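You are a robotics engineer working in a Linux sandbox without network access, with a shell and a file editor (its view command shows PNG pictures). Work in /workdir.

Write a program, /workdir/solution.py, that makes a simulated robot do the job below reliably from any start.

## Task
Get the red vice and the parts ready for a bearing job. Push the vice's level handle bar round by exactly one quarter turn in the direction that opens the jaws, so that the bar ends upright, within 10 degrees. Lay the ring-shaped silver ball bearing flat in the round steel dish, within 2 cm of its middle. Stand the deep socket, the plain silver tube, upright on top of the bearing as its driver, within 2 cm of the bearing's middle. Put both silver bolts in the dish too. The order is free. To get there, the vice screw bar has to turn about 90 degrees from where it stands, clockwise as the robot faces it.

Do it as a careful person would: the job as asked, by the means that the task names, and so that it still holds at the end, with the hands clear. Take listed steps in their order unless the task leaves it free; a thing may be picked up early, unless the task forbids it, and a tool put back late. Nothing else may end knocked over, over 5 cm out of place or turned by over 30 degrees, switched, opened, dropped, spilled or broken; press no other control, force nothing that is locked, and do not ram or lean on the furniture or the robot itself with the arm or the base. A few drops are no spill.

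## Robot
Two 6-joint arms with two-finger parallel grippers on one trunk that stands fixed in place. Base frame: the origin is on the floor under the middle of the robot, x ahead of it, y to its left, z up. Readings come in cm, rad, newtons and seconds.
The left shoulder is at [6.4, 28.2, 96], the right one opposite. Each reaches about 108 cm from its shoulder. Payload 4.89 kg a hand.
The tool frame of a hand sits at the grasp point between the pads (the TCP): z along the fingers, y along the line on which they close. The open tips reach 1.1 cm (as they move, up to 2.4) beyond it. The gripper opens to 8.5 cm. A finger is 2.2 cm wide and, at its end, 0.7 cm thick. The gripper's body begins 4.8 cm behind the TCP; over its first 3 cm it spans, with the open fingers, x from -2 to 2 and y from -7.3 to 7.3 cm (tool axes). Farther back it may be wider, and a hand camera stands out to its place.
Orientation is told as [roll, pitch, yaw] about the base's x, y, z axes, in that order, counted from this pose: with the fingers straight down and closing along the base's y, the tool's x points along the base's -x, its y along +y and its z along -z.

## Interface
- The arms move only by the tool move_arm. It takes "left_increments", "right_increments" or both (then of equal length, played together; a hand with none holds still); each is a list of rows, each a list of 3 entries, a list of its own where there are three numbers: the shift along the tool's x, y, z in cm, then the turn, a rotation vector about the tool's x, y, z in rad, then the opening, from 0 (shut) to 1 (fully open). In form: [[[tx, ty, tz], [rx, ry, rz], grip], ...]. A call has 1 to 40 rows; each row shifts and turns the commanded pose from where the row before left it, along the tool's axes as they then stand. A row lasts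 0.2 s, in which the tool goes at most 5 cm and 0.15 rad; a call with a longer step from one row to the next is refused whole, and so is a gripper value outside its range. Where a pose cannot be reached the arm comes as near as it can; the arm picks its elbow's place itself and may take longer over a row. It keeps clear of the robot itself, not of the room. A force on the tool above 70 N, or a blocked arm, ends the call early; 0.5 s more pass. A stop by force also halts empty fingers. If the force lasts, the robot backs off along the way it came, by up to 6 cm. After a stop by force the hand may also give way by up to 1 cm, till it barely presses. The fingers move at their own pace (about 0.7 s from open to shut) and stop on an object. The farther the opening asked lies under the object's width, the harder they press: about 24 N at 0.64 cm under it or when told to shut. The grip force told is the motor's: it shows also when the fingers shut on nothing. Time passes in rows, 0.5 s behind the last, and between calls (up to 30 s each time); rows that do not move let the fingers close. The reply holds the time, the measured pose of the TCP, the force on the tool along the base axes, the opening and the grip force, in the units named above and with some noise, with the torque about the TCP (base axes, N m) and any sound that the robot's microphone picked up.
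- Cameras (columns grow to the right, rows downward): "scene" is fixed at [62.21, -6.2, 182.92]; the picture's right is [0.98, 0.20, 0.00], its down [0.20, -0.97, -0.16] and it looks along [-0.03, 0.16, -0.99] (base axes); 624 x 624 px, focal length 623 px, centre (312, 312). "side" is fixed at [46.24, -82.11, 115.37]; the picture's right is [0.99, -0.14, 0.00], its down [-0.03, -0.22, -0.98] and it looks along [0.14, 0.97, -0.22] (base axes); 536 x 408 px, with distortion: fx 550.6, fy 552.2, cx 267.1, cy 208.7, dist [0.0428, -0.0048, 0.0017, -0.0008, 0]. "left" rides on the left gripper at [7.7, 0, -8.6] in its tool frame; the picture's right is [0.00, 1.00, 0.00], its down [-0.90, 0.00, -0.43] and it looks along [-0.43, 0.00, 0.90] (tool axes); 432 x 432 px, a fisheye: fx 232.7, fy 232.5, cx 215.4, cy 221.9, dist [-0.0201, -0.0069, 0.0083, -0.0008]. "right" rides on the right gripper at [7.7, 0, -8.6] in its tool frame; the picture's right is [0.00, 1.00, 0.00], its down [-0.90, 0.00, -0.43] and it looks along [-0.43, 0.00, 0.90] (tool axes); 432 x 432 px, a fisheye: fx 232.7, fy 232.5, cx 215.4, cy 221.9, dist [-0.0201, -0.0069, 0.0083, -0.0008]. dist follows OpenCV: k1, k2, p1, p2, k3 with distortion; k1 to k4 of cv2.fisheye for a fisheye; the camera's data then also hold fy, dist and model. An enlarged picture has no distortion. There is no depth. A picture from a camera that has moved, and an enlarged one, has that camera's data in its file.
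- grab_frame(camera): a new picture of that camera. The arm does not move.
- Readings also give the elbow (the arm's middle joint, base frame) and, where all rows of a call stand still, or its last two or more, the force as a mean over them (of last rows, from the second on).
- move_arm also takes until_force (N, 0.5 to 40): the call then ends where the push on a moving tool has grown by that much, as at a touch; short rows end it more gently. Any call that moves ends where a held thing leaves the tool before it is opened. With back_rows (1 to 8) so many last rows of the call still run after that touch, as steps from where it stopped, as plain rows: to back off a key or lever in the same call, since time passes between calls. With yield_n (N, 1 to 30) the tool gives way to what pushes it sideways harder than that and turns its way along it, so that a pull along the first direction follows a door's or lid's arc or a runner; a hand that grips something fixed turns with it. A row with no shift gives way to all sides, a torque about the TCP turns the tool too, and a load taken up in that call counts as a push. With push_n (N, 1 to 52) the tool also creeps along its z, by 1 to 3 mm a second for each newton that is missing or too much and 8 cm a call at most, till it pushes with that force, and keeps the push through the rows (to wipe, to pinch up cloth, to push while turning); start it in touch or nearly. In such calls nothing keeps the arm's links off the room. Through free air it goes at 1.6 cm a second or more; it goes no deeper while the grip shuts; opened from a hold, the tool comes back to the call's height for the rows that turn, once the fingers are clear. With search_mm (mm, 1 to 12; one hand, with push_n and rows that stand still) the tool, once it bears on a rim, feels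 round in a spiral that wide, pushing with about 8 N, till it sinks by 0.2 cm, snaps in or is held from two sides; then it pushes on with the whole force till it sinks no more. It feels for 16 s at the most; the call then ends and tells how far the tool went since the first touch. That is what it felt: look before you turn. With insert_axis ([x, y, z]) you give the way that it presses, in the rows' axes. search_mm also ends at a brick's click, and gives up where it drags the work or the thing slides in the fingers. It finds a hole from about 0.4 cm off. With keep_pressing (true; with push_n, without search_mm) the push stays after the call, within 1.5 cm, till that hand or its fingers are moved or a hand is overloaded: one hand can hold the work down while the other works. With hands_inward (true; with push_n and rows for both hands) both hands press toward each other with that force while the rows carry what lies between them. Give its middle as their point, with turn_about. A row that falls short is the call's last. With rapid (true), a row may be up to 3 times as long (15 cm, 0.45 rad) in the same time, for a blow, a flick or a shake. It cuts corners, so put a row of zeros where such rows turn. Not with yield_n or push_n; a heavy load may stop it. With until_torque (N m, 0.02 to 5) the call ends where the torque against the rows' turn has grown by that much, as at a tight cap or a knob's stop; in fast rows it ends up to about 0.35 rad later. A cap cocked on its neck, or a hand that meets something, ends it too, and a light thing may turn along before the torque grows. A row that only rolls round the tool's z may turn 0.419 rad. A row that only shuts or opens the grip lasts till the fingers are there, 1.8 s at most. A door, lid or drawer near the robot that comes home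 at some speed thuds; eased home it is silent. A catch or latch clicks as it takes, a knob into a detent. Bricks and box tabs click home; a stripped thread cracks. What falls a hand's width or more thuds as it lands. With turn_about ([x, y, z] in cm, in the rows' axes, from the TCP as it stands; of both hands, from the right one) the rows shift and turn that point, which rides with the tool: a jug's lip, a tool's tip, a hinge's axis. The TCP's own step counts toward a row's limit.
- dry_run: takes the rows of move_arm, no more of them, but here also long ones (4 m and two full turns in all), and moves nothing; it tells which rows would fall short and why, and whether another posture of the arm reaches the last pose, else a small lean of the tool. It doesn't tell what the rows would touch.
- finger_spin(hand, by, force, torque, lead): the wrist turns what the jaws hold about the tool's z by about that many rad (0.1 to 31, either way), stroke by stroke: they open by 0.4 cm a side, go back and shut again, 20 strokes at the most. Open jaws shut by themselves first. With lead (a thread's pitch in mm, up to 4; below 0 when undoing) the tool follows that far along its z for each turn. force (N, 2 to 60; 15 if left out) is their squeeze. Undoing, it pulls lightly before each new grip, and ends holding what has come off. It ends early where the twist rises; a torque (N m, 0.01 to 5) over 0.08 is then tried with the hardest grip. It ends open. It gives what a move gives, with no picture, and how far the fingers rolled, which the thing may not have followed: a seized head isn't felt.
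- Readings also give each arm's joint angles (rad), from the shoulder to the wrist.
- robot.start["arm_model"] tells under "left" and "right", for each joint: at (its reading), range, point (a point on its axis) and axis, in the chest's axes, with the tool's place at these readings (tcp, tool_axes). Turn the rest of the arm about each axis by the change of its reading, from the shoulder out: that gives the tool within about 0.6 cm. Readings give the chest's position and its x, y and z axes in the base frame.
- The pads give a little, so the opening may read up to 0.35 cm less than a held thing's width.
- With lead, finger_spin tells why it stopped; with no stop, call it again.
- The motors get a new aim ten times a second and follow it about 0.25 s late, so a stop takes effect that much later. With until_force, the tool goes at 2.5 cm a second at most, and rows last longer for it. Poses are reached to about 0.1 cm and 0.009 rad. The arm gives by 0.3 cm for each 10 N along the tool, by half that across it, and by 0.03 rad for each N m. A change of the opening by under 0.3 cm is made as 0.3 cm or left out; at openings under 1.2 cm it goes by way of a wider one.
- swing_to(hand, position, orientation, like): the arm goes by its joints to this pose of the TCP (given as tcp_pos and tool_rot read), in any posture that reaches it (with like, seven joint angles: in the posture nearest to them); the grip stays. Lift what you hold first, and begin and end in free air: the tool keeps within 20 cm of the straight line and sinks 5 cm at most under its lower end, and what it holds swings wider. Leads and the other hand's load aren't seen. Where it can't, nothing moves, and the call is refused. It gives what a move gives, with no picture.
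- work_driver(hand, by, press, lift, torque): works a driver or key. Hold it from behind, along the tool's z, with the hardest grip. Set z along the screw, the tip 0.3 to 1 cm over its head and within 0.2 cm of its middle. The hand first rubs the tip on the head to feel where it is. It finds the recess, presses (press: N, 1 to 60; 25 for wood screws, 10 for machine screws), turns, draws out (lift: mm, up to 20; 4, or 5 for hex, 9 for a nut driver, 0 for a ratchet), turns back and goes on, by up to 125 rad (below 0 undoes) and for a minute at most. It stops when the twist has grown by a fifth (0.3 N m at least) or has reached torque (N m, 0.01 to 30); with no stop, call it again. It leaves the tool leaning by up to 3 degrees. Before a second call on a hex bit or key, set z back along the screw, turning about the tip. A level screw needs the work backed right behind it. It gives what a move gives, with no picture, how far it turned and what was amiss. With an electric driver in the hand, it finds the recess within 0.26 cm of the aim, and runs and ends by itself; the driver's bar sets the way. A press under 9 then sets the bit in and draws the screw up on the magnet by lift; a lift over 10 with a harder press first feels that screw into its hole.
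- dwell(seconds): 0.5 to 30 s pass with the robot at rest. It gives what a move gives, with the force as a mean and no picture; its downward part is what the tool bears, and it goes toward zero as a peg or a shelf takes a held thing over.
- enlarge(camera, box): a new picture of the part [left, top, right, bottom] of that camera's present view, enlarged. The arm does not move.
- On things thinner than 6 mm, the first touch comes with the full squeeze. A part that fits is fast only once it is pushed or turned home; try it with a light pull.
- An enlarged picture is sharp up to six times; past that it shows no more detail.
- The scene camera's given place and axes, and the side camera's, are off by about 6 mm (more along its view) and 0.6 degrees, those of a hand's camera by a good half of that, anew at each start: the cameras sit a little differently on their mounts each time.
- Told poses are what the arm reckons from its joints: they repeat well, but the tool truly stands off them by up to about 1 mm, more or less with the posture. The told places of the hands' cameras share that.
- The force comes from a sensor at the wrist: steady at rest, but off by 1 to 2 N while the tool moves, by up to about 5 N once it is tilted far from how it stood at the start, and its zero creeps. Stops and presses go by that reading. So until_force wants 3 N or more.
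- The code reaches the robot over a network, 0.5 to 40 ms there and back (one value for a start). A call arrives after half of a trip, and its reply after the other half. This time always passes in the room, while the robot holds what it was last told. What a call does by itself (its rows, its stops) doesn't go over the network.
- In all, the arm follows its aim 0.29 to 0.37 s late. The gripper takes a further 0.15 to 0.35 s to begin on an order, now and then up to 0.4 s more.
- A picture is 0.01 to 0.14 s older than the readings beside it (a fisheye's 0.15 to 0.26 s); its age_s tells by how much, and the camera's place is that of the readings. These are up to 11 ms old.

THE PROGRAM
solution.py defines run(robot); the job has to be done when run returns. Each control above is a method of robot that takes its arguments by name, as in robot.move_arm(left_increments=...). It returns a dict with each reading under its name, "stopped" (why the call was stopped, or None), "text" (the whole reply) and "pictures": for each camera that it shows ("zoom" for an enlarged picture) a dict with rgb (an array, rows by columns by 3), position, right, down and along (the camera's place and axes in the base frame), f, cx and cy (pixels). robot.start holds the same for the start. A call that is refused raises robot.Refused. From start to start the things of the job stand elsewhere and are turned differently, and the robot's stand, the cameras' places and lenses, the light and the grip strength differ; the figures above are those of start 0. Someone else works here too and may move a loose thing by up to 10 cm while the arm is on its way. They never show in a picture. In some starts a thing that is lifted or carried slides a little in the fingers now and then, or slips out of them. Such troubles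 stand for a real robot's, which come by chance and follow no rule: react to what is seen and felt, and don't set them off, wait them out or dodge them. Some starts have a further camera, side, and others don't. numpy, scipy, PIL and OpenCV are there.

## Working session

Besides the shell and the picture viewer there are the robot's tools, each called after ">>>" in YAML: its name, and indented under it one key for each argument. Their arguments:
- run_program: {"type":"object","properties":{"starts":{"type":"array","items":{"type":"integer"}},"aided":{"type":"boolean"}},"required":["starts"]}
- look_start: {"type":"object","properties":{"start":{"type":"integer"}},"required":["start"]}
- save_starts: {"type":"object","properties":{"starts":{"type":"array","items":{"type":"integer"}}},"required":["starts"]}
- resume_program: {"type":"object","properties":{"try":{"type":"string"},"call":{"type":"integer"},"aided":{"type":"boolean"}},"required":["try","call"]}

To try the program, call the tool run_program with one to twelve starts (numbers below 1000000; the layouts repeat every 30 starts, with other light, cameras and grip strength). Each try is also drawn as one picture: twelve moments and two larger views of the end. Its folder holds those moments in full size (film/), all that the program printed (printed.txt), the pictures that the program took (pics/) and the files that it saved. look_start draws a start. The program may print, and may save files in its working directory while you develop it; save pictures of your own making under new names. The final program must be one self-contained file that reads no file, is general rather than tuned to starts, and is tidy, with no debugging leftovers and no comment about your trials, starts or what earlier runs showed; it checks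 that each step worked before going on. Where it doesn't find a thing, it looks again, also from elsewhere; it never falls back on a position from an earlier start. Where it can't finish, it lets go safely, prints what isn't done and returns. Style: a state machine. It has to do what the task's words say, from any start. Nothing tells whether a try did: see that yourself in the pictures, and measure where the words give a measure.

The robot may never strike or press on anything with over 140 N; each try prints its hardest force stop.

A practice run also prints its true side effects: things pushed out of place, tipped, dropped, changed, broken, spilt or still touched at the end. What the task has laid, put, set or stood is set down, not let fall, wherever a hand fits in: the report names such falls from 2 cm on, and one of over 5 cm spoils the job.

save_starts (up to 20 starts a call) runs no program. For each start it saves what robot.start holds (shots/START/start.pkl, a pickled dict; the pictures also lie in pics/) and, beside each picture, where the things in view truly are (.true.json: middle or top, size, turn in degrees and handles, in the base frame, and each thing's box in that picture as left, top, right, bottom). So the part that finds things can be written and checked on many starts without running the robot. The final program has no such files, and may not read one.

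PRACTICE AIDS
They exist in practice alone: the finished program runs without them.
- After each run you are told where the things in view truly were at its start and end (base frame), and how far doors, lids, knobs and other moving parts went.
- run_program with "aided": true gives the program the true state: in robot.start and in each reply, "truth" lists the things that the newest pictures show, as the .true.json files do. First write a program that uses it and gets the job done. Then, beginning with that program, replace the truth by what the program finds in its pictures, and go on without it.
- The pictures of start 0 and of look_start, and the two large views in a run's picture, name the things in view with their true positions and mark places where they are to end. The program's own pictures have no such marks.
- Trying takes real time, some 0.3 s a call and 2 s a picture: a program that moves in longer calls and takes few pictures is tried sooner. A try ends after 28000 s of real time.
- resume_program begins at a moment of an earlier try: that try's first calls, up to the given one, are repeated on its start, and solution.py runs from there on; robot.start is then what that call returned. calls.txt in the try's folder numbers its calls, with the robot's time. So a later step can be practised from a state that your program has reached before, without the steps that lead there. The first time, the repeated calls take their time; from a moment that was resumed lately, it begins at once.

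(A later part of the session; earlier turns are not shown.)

```bash
cd /workdir && cat src/60_job.py; cat dev/trace.py
```

```text
# ---------------------------------------------------------------------------------------------
# The job

WORK_AREA = np.array([85.0, 2.0, 80.0]), (30, 42)  # where the cameras look for a bench: middle, half sides
LOOKOUTS = [[66, 26, 114, 0, -0.4, 0], [78, 14, 112, 0, -0.2, -1.4],  # poses of the left hand, mirrored for the right
            [76, 12, 112, 0, -0.5, 1.4], [70, 42, 117, 0, -0.4, 0]]
BAR_LEVER, BAR_PITCH = 6.0, np.radians(-65)  # the shut fingers push this far from the hub, leaning so
MOST_MOVES = 30


class Job:
    """The state machine. Each state is a method that returns the next state, or None at the end."""

    def __init__(self, robot):
        self.robot, self.world = robot, World()
        link = Link(robot)
        self.arms = [Arm(link, "left"), Arm(link, "right")]
        self.eyes, self.planner = Eyes(robot, self.arms, self.world), Planner(self.world, self.arms)
        self.calibration, self.shots, self.marks = None, [], None
        self.bench_felt = self.bar_upright = self.holding = False
        self.move, self.misses, self.tries = None, [], Counter()
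        self.placed = set()  # kinds of part that were set down in the dish: what fell into it may lean on something

    def run(self):
        state = self.calibrate
        while state:
            try:
                state = state()
            except Exception as error:  # a refused call or anything unforeseen: still let go safely and report
                print(f"Stopped in state {state.__name__}: {error!r}")
                state = self.finish if self.may_try("error", 1) else None

    def may_try(self, step, times):
        self.tries[step] += 1
        return self.tries[step] <= times

    # Moving about

    def go(self, arm, goal, load=None):
        """Take the hand to a pose by a clear way. Returns why it didn't get there, or None."""
        way = self.planner.route(arm, arm.pose, goal, round(arm.width, 1), load)
        return "no way" if way is None else arm.move(*way, step=4.0 if load is None else 2.5)

    def park(self):
        """Take both hands up and out of the scene camera's way."""
        for arm in self.arms:
            if np.allclose(arm.pose, arm.park, atol=0.5):
                continue
            if self.world.clutter is None or self.go(arm, arm.park):
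                raised = arm.pose
                raised[2] = max(raised[2], arm.park[2])
                arm.move(raised)
                arm.move(arm.park)

    def viewpoints(self):
        """The names of cameras that stand ready to look at the bench: the scene's, then each hand's at its lookouts."""
        self.park()
        yield "scene"
        for arm in self.arms:
            arm.open_to(FULL_OPENING)
            for pose in LOOKOUTS:
                if not arm.move(np.multiply(pose, [1, arm.side, 1, 1, 1, arm.side])):
                    yield arm.name
            self.park()

    # States: getting to know the bench

    def calibrate(self):
        """Look at the bench with every camera and bring the cameras into agreement."""
        self.shots = [(camera, self.eyes.grab(camera)) for camera in self.viewpoints()]
        centre, half = WORK_AREA
        zooms = [self.eyes.zoom("scene", centre + [x, y, 0], 15) for x in (-14, 10) for y in (-24, 0, 24)]
        shots = self.shots[1:] + [("scene", view.picture) for view in zooms if view]
        self.calibration = Calibration(shots, centre, half)
        if self.calibration.pairs and self.adopt_calibration(None):
            return self.find_vice
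        return self.calibrate if self.may_try("calibrate", 2) else self.finish

    def adopt_calibration(self, height):
        self.marks = self.calibration.solve(height)
        if len(self.marks) < 200:
            return False
        self.eyes.fixes = {camera: self.calibration.fix(camera) for camera in Calibration.CAMERAS}
        self.world.bench = self.calibration.height
        self.world.outline = cv2.convexHull(self.marks[:, :2].astype(np.float32))[:, 0]
        return True

    def find_vice(self):
        """Find the vice and the dish, and map whatever else stands on the bench."""
        world = self.world
        overview = Overview([self.eyes.view_of(*shot) for shot in self.shots], self.marks)
        red = overview.red_middle()
        world.vice = None if red is None else self.first_found(lambda camera: self.eyes.vice_near(camera, red))
        world.dish = self.first_found(self.eyes.find_dish)
        if world.vice is None or world.dish is None:
            return self.calibrate if self.may_try("calibrate", 2) else self.finish
        if world.clutter is None:
            world.clutter = overview.clutter(world)
        return self.turn_bar if self.bench_felt else self.survey

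    def first_found(self, look):
        return next((found for found in map(look, self.viewpoints()) if found is not None), None)

    def feel_bench(self):
        """Touch a free place of the bench lightly: that tells its height better than the pictures do."""
        arm = self.planner.dish_arm()
        places, _ = self.planner.free_places([arm], 12, self.marks.mean(0))
        poses = np.c_[places + tip_reach(0) * UP, np.zeros((len(places), 2)), heading_of(places - arm.base)]
        costs = self.planner.costs(arm, poses, 0)
        if not np.isfinite(costs).any() or not self.may_try("feel", 3):
            return self.finish
        pose = poses[np.argmin(costs + 0.1 * np.arange(len(poses)))]
        arm.open_to(0)
        touched = not self.go(arm, moved(pose, HOVER * UP)) and self.lower(arm, pose, 1.5, 1.5)
        height = arm.pose[2] - tip_reach(0)
        arm.move(moved(arm.pose, HOVER * UP))
        if not touched or abs(height - self.world.bench) > 1.0 or not self.adopt_calibration(height):
            self.planner.failures.append(pose)
            return self.survey
        self.bench_felt = True
        return self.find_vice

    def lower(self, arm, pose, above, below):
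        """Go down, slowly from a little above the pose to a little below it. Returns whether the tool met something."""
        stopped = (arm.move(moved(pose, above * UP), step=0.5, touch=5)
                   or arm.move(moved(pose, -below * UP), step=0.1, touch=4))
        return stopped is not None and "force" in stopped

    # States: the vice

    def bar_pose(self, angle, push, back=0.0, off=0.0):
        """The shut fingers against the bar's right or lower half, to push it clockwise (1) or back (-1)."""
        vice = self.world.vice
        pose = np.array([0, 0, 0, 0, BAR_PITCH, vice.heading])
        point = vice.bar_point(angle, -BAR_LEVER, push * (BAR_RADIUS + 1.2 + off))
        return moved(pose, point + axes_of(pose)[:, 2] * (1.4 - tip_reach(0) - back))

    def turn_bar(self):
        """Look at the bar from the front, and push it round by what it lacks of upright."""
        arm, vice = self.arms[0], self.world.vice
        shift = 2 * (self.tries["bar"] % 3 - 1) * level(vice.heading + np.pi / 2) * (self.tries["bar"] > 1)
        lookout = np.r_[vice.centre - 10 * level(vice.heading) + 9 * UP + shift, 0, -0.9, vice.heading]
        if np.linalg.norm(arm.pose[:3] - lookout[:3]) > 25:
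            self.park()
            self.go(arm, moved(lookout, 10 * UP))
        arm.move(lookout)
        arm.open_to(FULL_OPENING)
        seen = self.eyes.bar_seen(arm.name)
        self.bar_upright = seen is not None and abs(seen.angle - np.pi / 2) < np.radians(4.5)
        if self.bar_upright or not self.may_try("bar", 5):
            arm.move(moved(lookout, 10 * UP))
            return self.survey
        if seen is not None:
            start, end, push = seen.angle, np.pi / 2, np.sign(np.pi / 2 - seen.angle)
            arm.open_to(0)
            if not (arm.move(self.bar_pose(start, push, 4, 2)) or arm.move(self.bar_pose(start, push, 0, 1.5), step=0.5, touch=10)):
                arm.move(*[self.bar_pose(angle, push) for angle in np.linspace(start, end, 13)], step=0.5, touch=35)
                reached = np.clip(self.finger_angle(arm, push), min(start, end), max(start, end))
                arm.move(self.bar_pose(reached, push, 0, 1.5), step=1)
            arm.move(moved(arm.pose, -4 * axes_of(arm.pose)[:, 2]), step=2)
        return self.turn_bar

    def finger_angle(self, arm, push):
        """The angle of the bar that the fingers would touch where they are."""
        angles = np.radians(np.arange(-30, 150))
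        return min(angles, key=lambda angle: np.linalg.norm(self.bar_pose(angle, push)[:3] - arm.pose[:3]))

    # States: the parts

    def survey(self):
        """Find the dish and every part afresh, with more cameras as long as something is missing."""
        world = self.world
        self.park()
        known, world.parts, dish = world.parts, [], None
        for camera in self.viewpoints():
            dish = self.eyes.find_dish(camera) if dish is None else dish
            if dish is not None:
                world.dish = dish
                self.eyes.find_missing(camera, known)
                if not world.missing():
                    break
        if dish is None:
            return self.survey if self.may_try("dish", 1) else self.finish
        return self.choose if self.bench_felt else self.feel_bench

    def bearing_laid(self):
        world, bearing = self.world, self.world.first("bearing")
        return ("bearing" in self.placed and bearing is not None and apart(bearing.centre, world.dish) < 1.5
                and all(bolt.distance(bearing.centre) > BEARING_RADIUS - 0.5 for bolt in world.of_kind("bolt")))

    def socket_stood(self):
        socket = self.world.first("socket")
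        return ("socket" in self.placed and self.bearing_laid() and socket is not None and not socket.lying
                and apart(socket.centre, self.world.first("bearing").centre) < 1.3)

    def waiting(self):
        """The bolts and the bearing, as far as they aren't in their places. A bolt must leave the bearing room."""
        world, laid = self.world, self.bearing_laid()
        middle = world.ground(world.dish) + BEARING_HEIGHT / 2 * UP
        bolts = [bolt for bolt in world.of_kind("bolt")
                 if not world.in_dish(bolt.centre) or (not laid and bolt.distance(middle) < BEARING_RADIUS + 0.1)]
        return bolts if laid else bolts + world.of_kind("bearing")

    def moves(self):
        """The moves that would get the job on, the most useful first; None for each that can't be made."""
        world, planner, waiting = self.world, self.planner, self.waiting()
        sockets = [] if self.socket_stood() else world.of_kind("socket")
        strays = [socket for socket in sockets if world.in_dish(socket.centre) and (waiting or socket.fallen)]
        for parts, to_dish in ((strays, False), (waiting, True), (sockets * self.bearing_laid(), True)):
            yield from (planner.plan(part, to_dish) for part in parts)
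            for part in parts:
                yield from self.clearing_moves(part, to_dish)

    def clearing_moves(self, part, to_dish):
        """Moves onto the bench of the parts that are in this one's way."""
        needed = self.world.of_kind("bearing") if part.kind == "socket" and to_dish else []
        others = [other for other in self.world.parts if other not in [part, *needed]]
        others.sort(key=lambda other: apart(other.centre, part.centre))
        for in_the_way in [[other] for other in others] + [others]:
            if self.planner.without(*in_the_way).plan(part, to_dish) and self.may_try("clear", 8):
                yield from (self.planner.plan(other, False) for other in in_the_way)

    def undone(self):
        """What the latest look at the bench doesn't show done."""
        world = self.world
        checks = {"the vice's bar upright": self.bar_upright,
                  "both bolts in the dish": sum(world.in_dish(bolt.centre) for bolt in world.of_kind("bolt")) == 2,
                  "the bearing in the middle of the dish": self.bearing_laid(),
                  "the socket upright on the bearing": self.socket_stood()}
        return [name for name, done in checks.items() if not done]

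    def choose(self):
        """Pick the next move. If there is none though work remains, doubt the faint matches and look again."""
        world = self.world
        self.move = next(filter(None, self.moves()), None)
        if self.move:
            return self.approach if self.may_try("move", MOST_MOVES) else self.finish
        if self.undone() and self.may_try("doubt", 2):
            self.eyes.mistakes += [part for part in world.parts if not (is_sure(part) or world.in_dish(part.centre))]
            return self.survey
        return self.finish

    def askew(self, part):
        """Whether it is a socket fallen in the dish: that may lie on the other parts, higher than it seems."""
        return part.fallen and self.world.in_dish(part.centre)

    def approach(self):
        """Bring the open fingers above the part and correct the grasp by a close look."""
        move, arm, part = self.move, self.move.arm, self.move.part
        if any(not np.allclose(other.pose, other.park, atol=0.5) for other in self.arms if other is not arm):
            self.park()
        arm.open_to(move.opening)
        if self.go(arm, moved(move.grasp, HOVER * UP)):
            self.planner.failures.append(move.grasp)
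            return self.survey
        if self.askew(part):  # a slanting look would mislead
            return self.grasp
        view = self.eyes.zoom(arm.name, part.centre, 6.5)
        seen = next(iter(find_parts(view, part, 2, expected=True)), None)
        if seen is None:  # trust the survey only if it has shown the part here again since a look failed
            return self.grasp if self.misses_at(part) else self.missed()
        turn = wrapped(heading_of(seen.axis) - heading_of(part.axis)) if part.lying else 0.0
        wrong_end = False
        if move.style is Style.STAND_UP and not part.mouth_seen:
            seen = with_mouth(view, seen)
            wrong_end = seen.axis @ level(move.grasp[5]) > 0
        self.world.parts[self.world.parts.index(part)] = seen
        if apart(seen.centre, part.centre) > 1.0 or abs(turn) > 0.2 or (wrong_end and self.may_try("mouth", 8)):
            return self.choose
        move.part = seen
        move.grasp = np.r_[seen.centre + Rotation.from_euler("z", turn).apply(move.grasp[:3] - part.centre),
                           move.grasp[3:] + [0, 0, turn]]
        move.hold = replace(move.hold, part=Hold.taken(seen, move.grasp, move.style).part)
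        return self.grasp

    def grasp(self):
        """Go down round the part, shut the fingers and lift it."""
        move, arm = self.move, self.move.arm
        arm.move(moved(move.grasp, HOVER * UP))
        arm.move(move.grasp, step=0.5, touch=6)
        if arm.pose[2] < move.grasp[2] + (1.3 if self.askew(move.part) else 0.35):
            arm.open_to(0)
            if abs(arm.width - move.hold.width) < 0.4:
                self.placed.discard(move.part.kind)
                self.world.parts.remove(move.part)
                self.holding = True
                arm.move(move.hold.lifted(move.grasp), step=1)
                return self.carry
            arm.open_to(move.opening)
        arm.move(moved(arm.pose, HOVER * UP), step=1.5)
        return self.missed()

    def misses_at(self, part):
        return sum(part.same_as(other) for other in self.misses)

    def missed(self):
        """The part wasn't where it had been seen. If that keeps happening at one place, the match there is false."""
        part = self.move.part
        self.planner.failures.append(self.move.grasp)
        self.misses.append(part)
        if self.misses_at(part) > 3:
            self.eyes.mistakes.append(part)
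        return self.survey

    def still_held(self):
        self.holding = self.holding and self.move.arm.width > self.move.hold.width - 0.45
        return self.holding

    def carry(self):
        """Carry the part low to above its place."""
        move = self.move
        stopped = self.still_held() and self.go(move.arm, move.hold.lifted(move.place), move.hold.load())
        if stopped:
            self.robot.dwell(seconds=1.0)
            move.arm.open_to(0)
        if not self.still_held():
            return self.recover
        if stopped:
            self.planner.failures.append(move.place)
            return self.replan
        return self.aim if move.to_dish else self.set_down

    def aim(self):
        """From above the dish, look where it and the bearing are now, and correct the set-down."""
        move, world = self.move, self.world
        view = self.eyes.zoom(move.arm.name, world.dish + 2 * UP, 9)
        dish = self.eyes.dish_near(view, world.dish, 1.5, 0.18)
        if dish is None:
            dish = self.eyes.dish_near(self.eyes.zoom(move.arm.name, world.dish + 2 * UP, 18), world.dish, 11, 0.25)
        if dish is None:
            move.to_dish = False
            return self.replan
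        shift = dish - world.dish
        for part in world.parts:
            if world.in_dish(part.centre):
                part.centre = part.centre + shift
        world.dish = dish
        if np.linalg.norm(shift) > 1.5:
            return self.replan
        if move.part.kind == "socket":
            bearing = world.first("bearing")
            seen = next(iter(find_parts(view, bearing, 1.0, expected=True)), bearing)
            shift = shift + seen.centre - bearing.centre
            bearing.centre = seen.centre
        move.place = moved(move.place, shift)
        return self.set_down

    def replan(self):
        """Find another place for the held part, on the bench if it doesn't work out in the dish."""
        move = self.move
        move.replans += 1
        move.to_dish = move.to_dish and move.replans <= 2
        if move.replans > 6:
            return self.finish
        move.place, _ = self.planner.set_down(move.arm, move.hold, move.to_dish, move.arm.pose)
        return self.replan if move.place is None else self.carry

    def set_down(self):
        """Lower the part till it touches, and let go if it does so at the right height."""
        move, arm = self.move, self.move.arm
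        arm.move(np.r_[move.place[:2], arm.pose[2], move.place[3:]])
        touched = self.lower(arm, move.place, 1.2 + 0.8 * move.hold.slack, 0.9 if move.to_dish else 2.0)
        if not touched:
            arm.open_to(0)
        if not self.still_held():
            return self.recover
        if not touched or arm.pose[2] > move.place[2] + max(1.6, move.hold.slack):
            self.planner.failures.append(move.place)
            arm.move(move.hold.lifted(move.place), step=1)
            move.to_dish = False
            return self.replan
        self.release()
        if move.to_dish:
            self.placed.add(move.part.kind)
        return self.survey

    def release(self):
        move, arm = self.move, self.move.arm
        self.world.parts.append(move.hold.part_at(arm.pose))
        arm.open_to(move.hold.width + RELEASE_PLAY)
        self.holding = False
        arm.move(moved(arm.pose, HOVER * UP), step=1)

    def recover(self):
        """The part has slipped out: get clear of it, and look for it under the hand first."""
        arm = self.move.arm
        self.world.parts.append(self.move.hold.part_at(arm.pose))
        arm.move(moved(arm.pose, HOVER * UP), step=1.5)
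        return self.survey

    def finish(self):
        """Put down whatever is still held, clear the hands and tell what isn't done."""
        if self.holding:
            self.move.arm.move(moved(self.move.arm.pose, -30 * UP), step=0.3, touch=4)
            self.release()
        self.park()
        undone = self.undone()
        print("Not done: " + "; ".join(undone) + "." if undone else "The job is done.")
        return None


def run(robot):
    Job(robot).run()


# ---- development tracing ----
import pickle, time, traceback
_LOG=open('log.txt','w'); _PICS=[]; _T0=time.process_time(); _STATE=['']
def _p(*a): _LOG.write(' '.join(map(str,a))+'\n'); _LOG.flush()
def _r(x): return np.round(np.array(x,float),2).tolist()
def _d(p):
    if p is None: return 'None'
    if isinstance(p,Part): return '%s%s h%d s%.2f'%(p.kind+'~'*int(p.lying and p.kind=='socket'),_r(p.centre),np.degrees(heading_of(p.axis)),p.score)
    if isinstance(p,Vice): return 'vice%s h%.1f a%.1f s%.2f'%(_r(p.centre),np.degrees(p.heading),np.degrees(p.angle),p.score)
    if isinstance(p,Dish): return 'dish%s s%.2f'%(_r(p.centre),p.score)
    return str(p)
def _truth(tr): return ' '.join('%s%s y%d t%d'%(t['name'][-6:],t['centre'],t['yaw'],t['tilt']) for t in tr or [] if t['name'] in('bolt','deep socket','ball bearing race','steel parts dish'))
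class _Robot:
    def __init__(s,r): s.r=r; s.start=r.start; s.Refused=r.Refused; s.job=None; s.truth=None
    def __getattr__(s,name):
        def call(**kw):
            out=getattr(s.r,name)(**kw)
            if name in('grab_frame','enlarge'):
                s.truth=out.get('truth')
                _PICS.append(dict(name=_STATE[0]+'_'+kw['camera'],cam=kw['camera'],pic=list(out['pictures'].values())[0],truth=s.truth,fix=s.job.eyes.fixes[kw['camera']],read={k:v for k,v in s.job.arms[0].link.reading.items() if k not in('pictures','truth','text','arm_model')}))
            if name=='move_arm' and 'out of reach' in out['text']: _p('    REACH',[l for l in out['text'].split('\n') if 'out of reach' in l][0][:200])
            if 'leant' in out['text']: _p('    LEANT',[l for l in out['text'].split('\n') if 'leant' in l][0][:200])
            return out
        return call
_move=Arm.move
def _mv(self,*goals,**kw):
    st=_move(self,*goals,**kw)
    if st: _p('    stop',self.name,st.replace('the force on the tool changed by as much as was asked','TOUCH')[:70],'err',_r(self.pose-goals[-1])[:3],'w',self.width,'F',_r(self.force))
    return st
Arm.move=_mv
_search=search
def search(view,guesses,half,count=1,fine=False,plane=np.eye(3)):
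    f=_search(view,guesses,half,count,fine,plane)
    if fine or f[0].score>.15 and not isinstance(f[0],Part): _p('      pic%d'%(len(_PICS)-1),'fine' if fine else 'rough',_d(f[0]))
    return f
def _wrap(name):
    f=getattr(Job,name)
    def g(self):
        _STATE[0]=name
        try: nxt=f(self)
        except Exception: _p('    EXC',traceback.format_exc()); raise
        w=self.world; x=''
        if name=='calibrate' or name=='feel_bench': x='bench %.2f marks %d'%(w.bench,len(self.marks))
        if name=='find_vice': x=_d(w.vice)+' dish %s'%_r(w.dish)
        if name=='survey': x='dish%s '%_r(w.dish[:2])+' '.join(map(_d,w.parts))
        if name in('choose','replan') and self.move: m=self.move; x='%s %s %s %s open %.1f -> %s cost %.1f'%(m.arm.name,_d(m.part),'DISH' if m.to_dish else 'bench',_r(m.grasp),m.opening,_r(m.place) if m.place is not None else None,m.cost)
        if name in('approach','aim'): x=_d(self.move.part)+' | truth '+_truth(self.robot.truth)
        if name=='grasp': x='w %.2f'%self.move.arm.width
        _p('%s>%s'%(name,getattr(nxt,'__name__',None)),'[%d cpu %d]'%(self.arms[0].link.reading['time_s'],time.process_time()-_T0),x)
        return nxt
    g.__name__=name; setattr(Job,name,g)
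#INJECT
for _n in 'calibrate find_vice feel_bench turn_bar survey choose approach grasp carry aim replan set_down recover finish'.split(): _wrap(_n)
def run(robot):
    r=_Robot(robot); j=r.job=Job(r)
    try: j.run()
    finally:
        pickle.dump(_PICS,open('pics.pkl','wb')); w=j.world
        pickle.dump(dict(marks=j.marks,shots=j.shots,fixes=j.eyes.fixes,bench=w.bench,clutter=w.clutter and (w.clutter.corner,w.clutter.distances.astype(np.float32))),open('world.pkl','wb'))
```

```bash
cd /workdir && sed -n 276,320p src/40_plan.py; sed -n 1,60p src/50_eyes.py
```

```text
    def plan(self, part, to_dish):
        """The best next move for a part: onto the bench, or to the dish, be it by way of the bench."""
        if part.fallen:  # each way: straight into the dish or not, style, extra cost
            ways = [(False, Style.STAND_UP, 0)] * (not self.world.in_dish(part.centre))
            ways += [(False, Style.ACROSS, 10)] + [(False, Style.ENDWISE, 13)] * (not part.leaning)
        else:
            ways = [(True, Style.ACROSS, 0)] * to_dish + [(False, Style.ACROSS, 3)]
        best, limit = None, np.inf
        for (direct, style, extra), arm in product(ways, self.nearest_first()):
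            move = self.best_move(arm, part, direct, style, limit - extra)
            if move:
                cost = move.cost + extra + (self.cost_after(move) if to_dish and not direct else 0)
                best, limit = (move, cost) if cost < limit else (best, limit)
        return best

    def route(self, arm, start, goal, opening, load=None):
        """Poses from the start to the goal, each raised no more than keeps it clear of things.
        A load stays over the bench. None if there is no safe way."""
        margin, step = (4.0, 3.5) if load is None else (1.3, 2.0)
        middle = (start + goal) / 2
        vias = [moved(middle, 12 * level(heading)) * [1, 1, 1, 0, 0, 1] for heading in np.arange(4) * np.pi / 2]
        best, least = None, np.inf
        for via in [middle] + [via for via in vias if load is None or self.world.inside_edge(via) > 5]:
            cost = 0.25 * apart(via, middle)
            if cost >= least:
                continue
            way = path([start, via, goal], step)
            heights, gaps = way[:, 2].copy(), arm.clearance(self.world, way, opening, load)
            low = np.flatnonzero(gaps < margin)
            for _ in range(45):
                higher = arm.clearance(self.world, way[low] + [0, 0, 0.7, 0, 0, 0], opening, load)
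                low, higher = low[np.isfinite(higher)], higher[np.isfinite(higher)]
                way[low, 2], gaps[low] = way[low, 2] + 0.7, higher
                low = low[higher < margin]
                if not len(low):
                    break
            eased = way.copy()
            eased[:, 2] = np.maximum(way[:, 2], ndimage.maximum_filter1d(way[:, 2] * (way[:, 2] > heights), 3))
            way = np.where(arm.posture(eased)[0][:, None], eased, way)
            worst = gaps[1:-1].min()
            cost += (way[:, 2] - heights).max() + 10 * max(margin - worst, 0)
            if worst > 0.3 and cost < least:
                best, least = [*way, goal], cost
        return best


# ---------------------------------------------------------------------------------------------
# Finding things in pictures

LEAST_SCORE = {"bolt": 0.28, "bearing": 0.33, "socket": 0.45, "fallen": 0.38}  # of a match that may be the part
SURE_SCORE = {"bolt": 0.42, "bearing": 0.45, "socket": 0.62, "fallen": 1.0}  # of a match that ends the search for it
UPSET_IN_DISH = [("bearing", 0.3)] + [("socket", np.pi / 2 + lean) for lean in (0, 0.25, 0.5)]  # kind, tilt from upright


def direction_field(image, bright_only):
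    """The direction in which the picture's lines run, its angle doubled so that opposite directions are
    alike: a vector of length 1 on a clear line, and 0 where there is none."""
    xx, yy, xy = (cv2.Sobel(image, -1, *order).reshape(*image.shape[:2], -1) for order in ((2, 0), (0, 2), (1, 1)))
    bend = np.minimum(xx + yy, 0) if bright_only else xx + yy
    direction = cv2.GaussianBlur(np.stack([(yy - xx) * bend, -2 * xy * bend], -1).sum(2), (0, 0), 1.3)
    strength = cv2.GaussianBlur((xx * xx + yy * yy + 2 * xy * xy).sum(2), (0, 0), 1.3)
    return direction / (strength[..., None] + 0.1)


def search(view, guesses, half, count=1, fine=False, plane=np.eye(3)):
    """The best matches of a thing's features with the picture, within half (cm) of where the guesses put it.
    The guesses differ in how the thing is turned. It is moved along the first two axes of the plane."""
    features = [guess.features(view.position) for guess in guesses]
    centre, normal = guesses[0].centre, plane[2]
    origin = centre + normal * np.median((features[0][0][0][:, :3] - centre) @ normal)
    scale = 2 * int(np.clip(0.6 * view.sharpness(origin), 3, 10))
    cells = scale if fine else scale // 2

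    def thrown(points):
        return (view.on_plane(points, origin, normal) - origin) @ plane[:2].T

    def kernel(group):
        places = thrown(group[:, :3])
        x, y = (thrown(group[:, :3] + 0.01 * group[:, 3:]) - places).T
        lengths = np.hypot(x, y) + 1e-9
        weights = np.zeros((2 * size + 1, 2 * size + 1, 2), np.float32)
        index = np.clip(np.round(places[:, ::-1] * cells).astype(int) + size, 0, 2 * size)
        np.add.at(weights, tuple(index.T), (np.array([x * x - y * y, 2 * x * y]) / lengths / lengths.sum()).T)
        return weights

    reach = max(abs(thrown(group[:, :3])).max() for edges, _ in features for group in edges)
    size, half = int(min(reach, 15) * cells) + 1, int(np.ceil(half * cells))
    grid = grid_round(origin, (size + half) / cells, scale, plane)
    image = np.log(view.colours(grid, scale) + 15)
    fields = [direction_field(image, False), direction_field(10 * cv2.GaussianBlur(image[..., 2], (0, 0), scale / 4), True)]
    fields = [field * view.shows(grid)[..., None] for field in fields]
    if not fine:
        fields = [cv2.pyrDown(field) for field in fields]
    scores = []
    for kinds in features:
        matches = [cv2.matchTemplate(field, kernel(group), cv2.TM_CCORR) for field, groups in zip(fields, kinds) for group in groups]
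        scores.append(np.maximum(matches, 0).prod(0) ** (1 / len(matches)))
    best, turn = np.max(scores, 0), np.argmax(scores, 0)
    peaks = np.argwhere(best == ndimage.maximum_filter(best, 2 * cells + 1))
    peaks = peaks[np.argsort(-best[tuple(peaks.T)])[:count]]
    return [replace(guesses[turn[row, column]], score=best[row, column],
                    centre=centre + np.array([column - half, row - half]) @ plane[:2] / cells) for row, column in peaks]
```

```bash
cd /workdir && grep -v '^      pic' runs/020_start99/log.txt | cut -c1-260; ls runs/020_start99
```

```text
calibrate>find_vice [47 cpu 12] bench 79.87 marks 5736
find_vice>survey [47 cpu 15] vice[54.91, 7.0, 84.47] h0.0 a0.0 s0.62 dish [84.65, 6.49, 79.87]
survey>feel_bench [47 cpu 25] dish[84.65, 6.49] bearing[89.47, -28.43, 80.47] h0 s0.86 socket[84.02, -11.72, 82.87] h0 s0.69 bolt[78.32, -11.67, 80.72] h0 s0.62 bolt[92.17, -10.07, 80.72] h22 s0.60
    stop left stopped in row 19 (left hand): TOUCH; the commanded pose now lies on t err [-0.01, -0.03, 1.63] w 0.0 F [0.1, 0.1, 0.6]
feel_bench>find_vice [90 cpu 27] bench 80.00 marks 5729
find_vice>turn_bar [97 cpu 28] vice[54.91, 6.99, 84.6] h0.0 a0.0 s0.61 dish [84.65, 6.49, 80.0]
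turn_bar>turn_bar [123 cpu 29] 
turn_bar>survey [129 cpu 30] 
survey>choose [133 cpu 34] dish[84.65, 6.49] bearing[89.47, -28.43, 80.6] h0 s0.84 socket[84.02, -11.72, 83.0] h0 s0.73 bolt[78.42, -11.67, 80.85] h0 s0.60 bolt[92.12, -10.07, 80.85] h22 s0.61
choose>approach [133 cpu 39] right bolt[78.42, -11.67, 80.85] h0 s0.60 DISH [78.26, -11.67, 82.73, 0.0, -0.09, 0.0] open 2.7 -> [83.69, 9.45, 84.21, 0.21, -0.09, 0.26] cost 1.3
approach>grasp [149 cpu 39] bolt[78.37, -11.62, 80.85] h0 s0.56 | truth 
grasp>carry [158 cpu 39] w 0.97
carry>aim [162 cpu 39] 
aim>set_down [162 cpu 39] bolt[78.37, -11.62, 80.85] h0 s0.56 | truth 
    stop right stopped in row 18 (right hand): TOUCH; the commanded pose now lies on  err [-0.04, 0.01, 0.82] w 0.97 F [-0.4, -1.2, 1.7]
set_down>survey [174 cpu 39] 
survey>choose [179 cpu 41] dish[84.65, 6.49] bolt[83.65, 10.29, 82.25] h16 s0.56 bearing[89.42, -28.43, 80.6] h0 s0.85 socket[84.07, -11.72, 83.0] h0 s0.72 bolt[92.12, -10.07, 80.85] h22 s0.61
choose>approach [179 cpu 43] right bolt[92.12, -10.07, 80.85] h22 s0.61 DISH [91.8, -10.2, 82.8, 0.0, -0.17, 0.4] open 2.7 -> [85.12, 3.42, 84.27, -0.21, -0.17, 0.26] cost 1.4
approach>grasp [189 cpu 43] bolt[92.17, -10.07, 80.85] h22 s0.52 | truth 
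grasp>carry [198 cpu 43] w 1.01
carry>aim [201 cpu 43] 
aim>set_down [201 cpu 43] bolt[92.17, -10.07, 80.85] h22 s0.52 | truth 
    stop right stopped in row 17 (right hand): TOUCH; the commanded pose now lies on  err [0.01, -0.05, 0.76] w 1.01 F [-0.1, 1.8, 0.9]
set_down>survey [213 cpu 43] 
survey>choose [218 cpu 44] dish[84.65, 6.49] bolt[83.65, 10.29, 82.25] h16 s0.56 bolt[85.6, 3.24, 82.25] h13 s0.54 bearing[89.42, -28.43, 80.6] h0 s0.85 socket[84.07, -11.72, 83.0] h0 s0.71
choose>approach [218 cpu 45] right bearing[89.42, -28.43, 80.6] h0 s0.85 DISH [88.47, -28.69, 82.71, 0.0, -0.44, 0.26] open 5.7 -> [84.9, 5.54, 84.11, 0.0, -0.44, 1.83] cost 2.3
approach>grasp [226 cpu 45] bearing[89.52, -28.43, 80.6] h0 s0.53 | truth 
grasp>carry [235 cpu 45] w 3.95
carry>aim [241 cpu 45] 
aim>set_down [241 cpu 45] bearing[89.52, -28.43, 80.6] h0 s0.53 | truth 
    stop right stopped in row 18 (right hand): TOUCH; the commanded pose now lies on  err [-0.03, 0.07, 0.83] w 3.95 F [-0.2, -0.9, 0.9]
set_down>survey [252 cpu 45] 
survey>choose [258 cpu 46] dish[84.65, 6.49] bearing[84.65, 6.59, 82.0] h0 s0.81 bolt[83.65, 10.29, 82.25] h16 s0.56 bolt[85.6, 3.24, 82.25] h13 s0.54 socket[84.07, -11.72, 83.0] h0 s0.72
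choose>approach [258 cpu 47] left socket[84.07, -11.72, 83.0] h0 s0.72 DISH [83.83, -11.58, 84.52, 0.0, -0.26, -0.52] open 4.2 -> [84.41, 6.73, 87.12, 0.0, -0.26, -0.52] cost 0.6
approach>grasp [267 cpu 47] socket[83.92, -11.87, 83.0] h0 s0.72 | truth 
grasp>carry [276 cpu 47] w 2.49
carry>aim [280 cpu 47] 
aim>set_down [280 cpu 47] socket[83.92, -11.87, 83.0] h0 s0.72 | truth 
    stop left stopped in row 6 (left hand): TOUCH; the commanded pose now lies on th err [0.2, -0.13, 0.9] w 2.49 F [-1.2, -0.6, 1.0]
set_down>survey [297 cpu 47] 
survey>choose [301 cpu 62] dish[84.65, 6.49] bearing[84.9, 6.99, 82.0] h0 s0.46 bolt[83.65, 10.29, 82.25] h16 s0.56 bolt[85.6, 3.24, 82.25] h13 s0.56 socket~[84.6, 8.14, 83.93] h-74 s0.39
choose>approach [301 cpu 62] left socket~[84.6, 8.14, 83.93] h-74 s0.39 bench [84.64, 7.99, 85.73, 0.0, 0.09, -1.29] open 4.2 -> [88.3, 22.34, 84.33, 0.0, 0.09, -1.8] cost 1.6
approach>grasp [323 cpu 62] socket~[84.6, 8.14, 83.93] h-74 s0.39 | truth 
grasp>carry [332 cpu 62] w 2.17
carry>set_down [336 cpu 62] 
    stop left stopped in row 12 (left hand): TOUCH; the commanded pose now lies on t err [0.02, -0.04, 0.83] w 2.17 F [-0.2, -0.3, 1.0]
set_down>survey [354 cpu 62] 
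survey>choose [359 cpu 63] dish[84.65, 6.49] bearing[84.65, 6.59, 82.0] h0 s0.82 bolt[83.65, 10.29, 82.25] h16 s0.56 bolt[85.6, 3.24, 82.25] h13 s0.53 socket[87.46, 19.91, 83.0] h0 s0.81
choose>approach [359 cpu 64] left socket[87.46, 19.91, 83.0] h0 s0.81 DISH [87.46, 19.91, 84.6, 0.0, 0.0, -0.79] open 4.2 -> [84.65, 6.59, 87.2, 0.0, 0.0, -0.79] cost 0.1
approach>grasp [367 cpu 64] socket[87.41, 19.86, 83.0] h0 s0.79 | truth 
grasp>carry [376 cpu 64] w 2.32
carry>aim [379 cpu 64] 
aim>set_down [379 cpu 64] socket[87.41, 19.86, 83.0] h0 s0.79 | truth 
    stop left stopped in row 7 (left hand): TOUCH; the commanded pose now lies on th err [0.08, -0.01, 0.92] w 2.32 F [-0.3, -0.4, 1.2]
set_down>survey [396 cpu 64] 
survey>choose [401 cpu 80] dish[84.65, 6.49] bearing[84.7, 6.99, 82.0] h0 s0.45 bolt[85.6, 3.24, 82.25] h13 s0.55 bolt[83.65, 10.29, 82.25] h16 s0.55 socket~[84.45, 8.09, 83.93] h-77 s0.45
choose>approach [401 cpu 80] left socket~[84.45, 8.09, 83.93] h-77 s0.45 bench [84.48, 7.94, 85.73, 0.0, 0.09, -1.34] open 4.2 -> [88.3, 22.34, 84.33, 0.0, 0.09, -1.8] cost 1.6
approach>grasp [424 cpu 80] socket~[84.45, 8.09, 83.93] h-77 s0.45 | truth 
grasp>carry [433 cpu 80] w 2.24
carry>set_down [437 cpu 81] 
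    stop left stopped in row 13 (left hand): TOUCH; the commanded pose now lies on t err [0.01, -0.02, 0.78] w 2.24 F [-0.3, -0.2, 0.6]
set_down>survey [455 cpu 81] 
survey>choose [460 cpu 82] dish[84.65, 6.49] bearing[84.65, 6.59, 82.0] h0 s0.81 bolt[83.65, 10.29, 82.25] h16 s0.56 bolt[85.6, 3.24, 82.25] h13 s0.53 socket[87.85, 20.92, 83.0] h0 s0.81
choose>approach [460 cpu 82] left socket[87.85, 20.92, 83.0] h0 s0.81 DISH [87.85, 20.92, 84.6, 0.0, 0.0, -0.26] open 4.2 -> [84.65, 6.59, 87.2, 0.0, 0.0, -0.26] cost 0.1
approach>grasp [468 cpu 82] socket[87.8, 20.72, 83.0] h0 s0.77 | truth 
grasp>carry [477 cpu 82] w 2.32
carry>aim [480 cpu 82] 
aim>set_down [480 cpu 82] socket[87.8, 20.72, 83.0] h0 s0.77 | truth 
    stop left stopped in row 6 (left hand): TOUCH; the commanded pose now lies on th err [0.06, -0.07, 0.9] w 2.32 F [-0.5, 0.4, 1.5]
set_down>survey [497 cpu 82] 
survey>choose [502 cpu 99] dish[84.65, 6.49] bearing[84.65, 6.99, 82.0] h0 s0.48 bolt[83.65, 10.29, 82.25] h16 s0.55 bolt[85.6, 3.24, 82.25] h13 s0.55 socket~[84.3, 8.04, 83.93] h-74 s0.45
choose>approach [502 cpu 100] left socket~[84.3, 8.04, 83.93] h-74 s0.45 bench [84.34, 7.89, 85.73, 0.0, 0.09, -1.29] open 4.2 -> [88.3, 22.34, 84.33, 0.0, 0.09, -1.8] cost 1.6
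approach>grasp [526 cpu 100] socket~[84.3, 8.04, 83.93] h-74 s0.45 | truth 
grasp>carry [535 cpu 100] w 2.28
carry>set_down [538 cpu 100] 
    stop left stopped in row 12 (left hand): TOUCH; the commanded pose now lies on t err [-0.01, -0.01, 0.87] w 2.13 F [-0.2, 0.2, 1.4]
set_down>survey [557 cpu 100] 
survey>choose [561 cpu 101] dish[84.65, 6.49] bearing[84.65, 6.59, 82.0] h0 s0.81 bolt[83.7, 10.29, 82.25] h16 s0.55 bolt[85.6, 3.24, 82.25] h13 s0.53 socket[87.28, 19.78, 83.0] h0 s0.82
choose>approach [561 cpu 101] left socket[87.28, 19.78, 83.0] h0 s0.82 DISH [87.28, 19.78, 84.6, 0.0, 0.0, -1.05] open 4.2 -> [84.65, 6.59, 87.2, 0.0, 0.0, -1.05] cost 0.1
approach>grasp [570 cpu 102] socket[87.23, 19.68, 83.0] h0 s0.79 | truth 
grasp>carry [579 cpu 102] w 2.32
carry>aim [582 cpu 102] 
aim>set_down [582 cpu 102] socket[87.23, 19.68, 83.0] h0 s0.79 | truth 
    stop left stopped in row 7 (left hand): TOUCH; the commanded pose now lies on th err [-0.02, -0.06, 0.94] w 2.32 F [0.4, -0.3, 0.6]
set_down>survey [599 cpu 102] 
survey>choose [604 cpu 117] dish[84.65, 6.49] bearing[84.6, 6.99, 82.0] h0 s0.48 bolt[83.65, 10.29, 82.25] h16 s0.55 bolt[85.6, 3.24, 82.25] h13 s0.55 socket~[84.3, 8.14, 83.93] h-83 s0.46
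choose>approach [604 cpu 118] left socket~[84.3, 8.14, 83.93] h-83 s0.46 bench [84.32, 7.98, 85.73, 0.0, 0.09, -1.45] open 4.2 -> [88.3, 22.34, 84.33, 0.0, 0.09, -1.8] cost 1.6
approach>grasp [626 cpu 118] socket~[84.3, 8.14, 83.93] h-83 s0.46 | truth 
grasp>carry [635 cpu 118] w 2.32
carry>set_down [638 cpu 118] 
    stop left stopped in row 11 (left hand): TOUCH; the commanded pose now lies on t err [-0.04, -0.06, 0.87] w 2.32 F [-0.6, 0.0, 0.9]
set_down>survey [656 cpu 118] 
survey>choose [661 cpu 119] dish[84.65, 6.49] bearing[84.65, 6.59, 82.0] h0 s0.81 bolt[83.65, 10.29, 82.25] h16 s0.55 bolt[85.6, 3.24, 82.25] h13 s0.53 socket[87.7, 20.68, 83.0] h0 s0.82
choose>approach [661 cpu 119] left socket[87.7, 20.68, 83.0] h0 s0.82 DISH [87.7, 20.68, 84.6, 0.0, 0.0, -0.26] open 4.2 -> [84.65, 6.59, 87.2, 0.0, 0.0, -0.26] cost 0.1
approach>grasp [669 cpu 119] socket[87.65, 20.53, 83.0] h0 s0.78 | truth 
grasp>carry [678 cpu 119] w 2.49
carry>aim [682 cpu 119] 
aim>set_down [682 cpu 119] socket[87.65, 20.53, 83.0] h0 s0.78 | truth 
    stop left stopped in row 6 (left hand): TOUCH; the commanded pose now lies on th err [0.04, 0.01, 0.9] w 2.49 F [-0.3, -0.7, 1.4]
set_down>survey [699 cpu 119] 
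survey>choose [703 cpu 120] dish[84.65, 6.49] bearing[84.66, 6.62, 82.0] h0 s0.66 socket[84.61, 6.72, 85.6] h0 s0.70 bolt[85.6, 3.24, 82.25] h13 s0.56 bolt[83.65, 10.24, 82.25] h16 s0.55
choose>finish [703 cpu 120] 
finish>None [703 cpu 120] 
calls.txt
film
film.png
log.txt
pics
pics.pkl
printed.txt
solution.py
world.pkl
```

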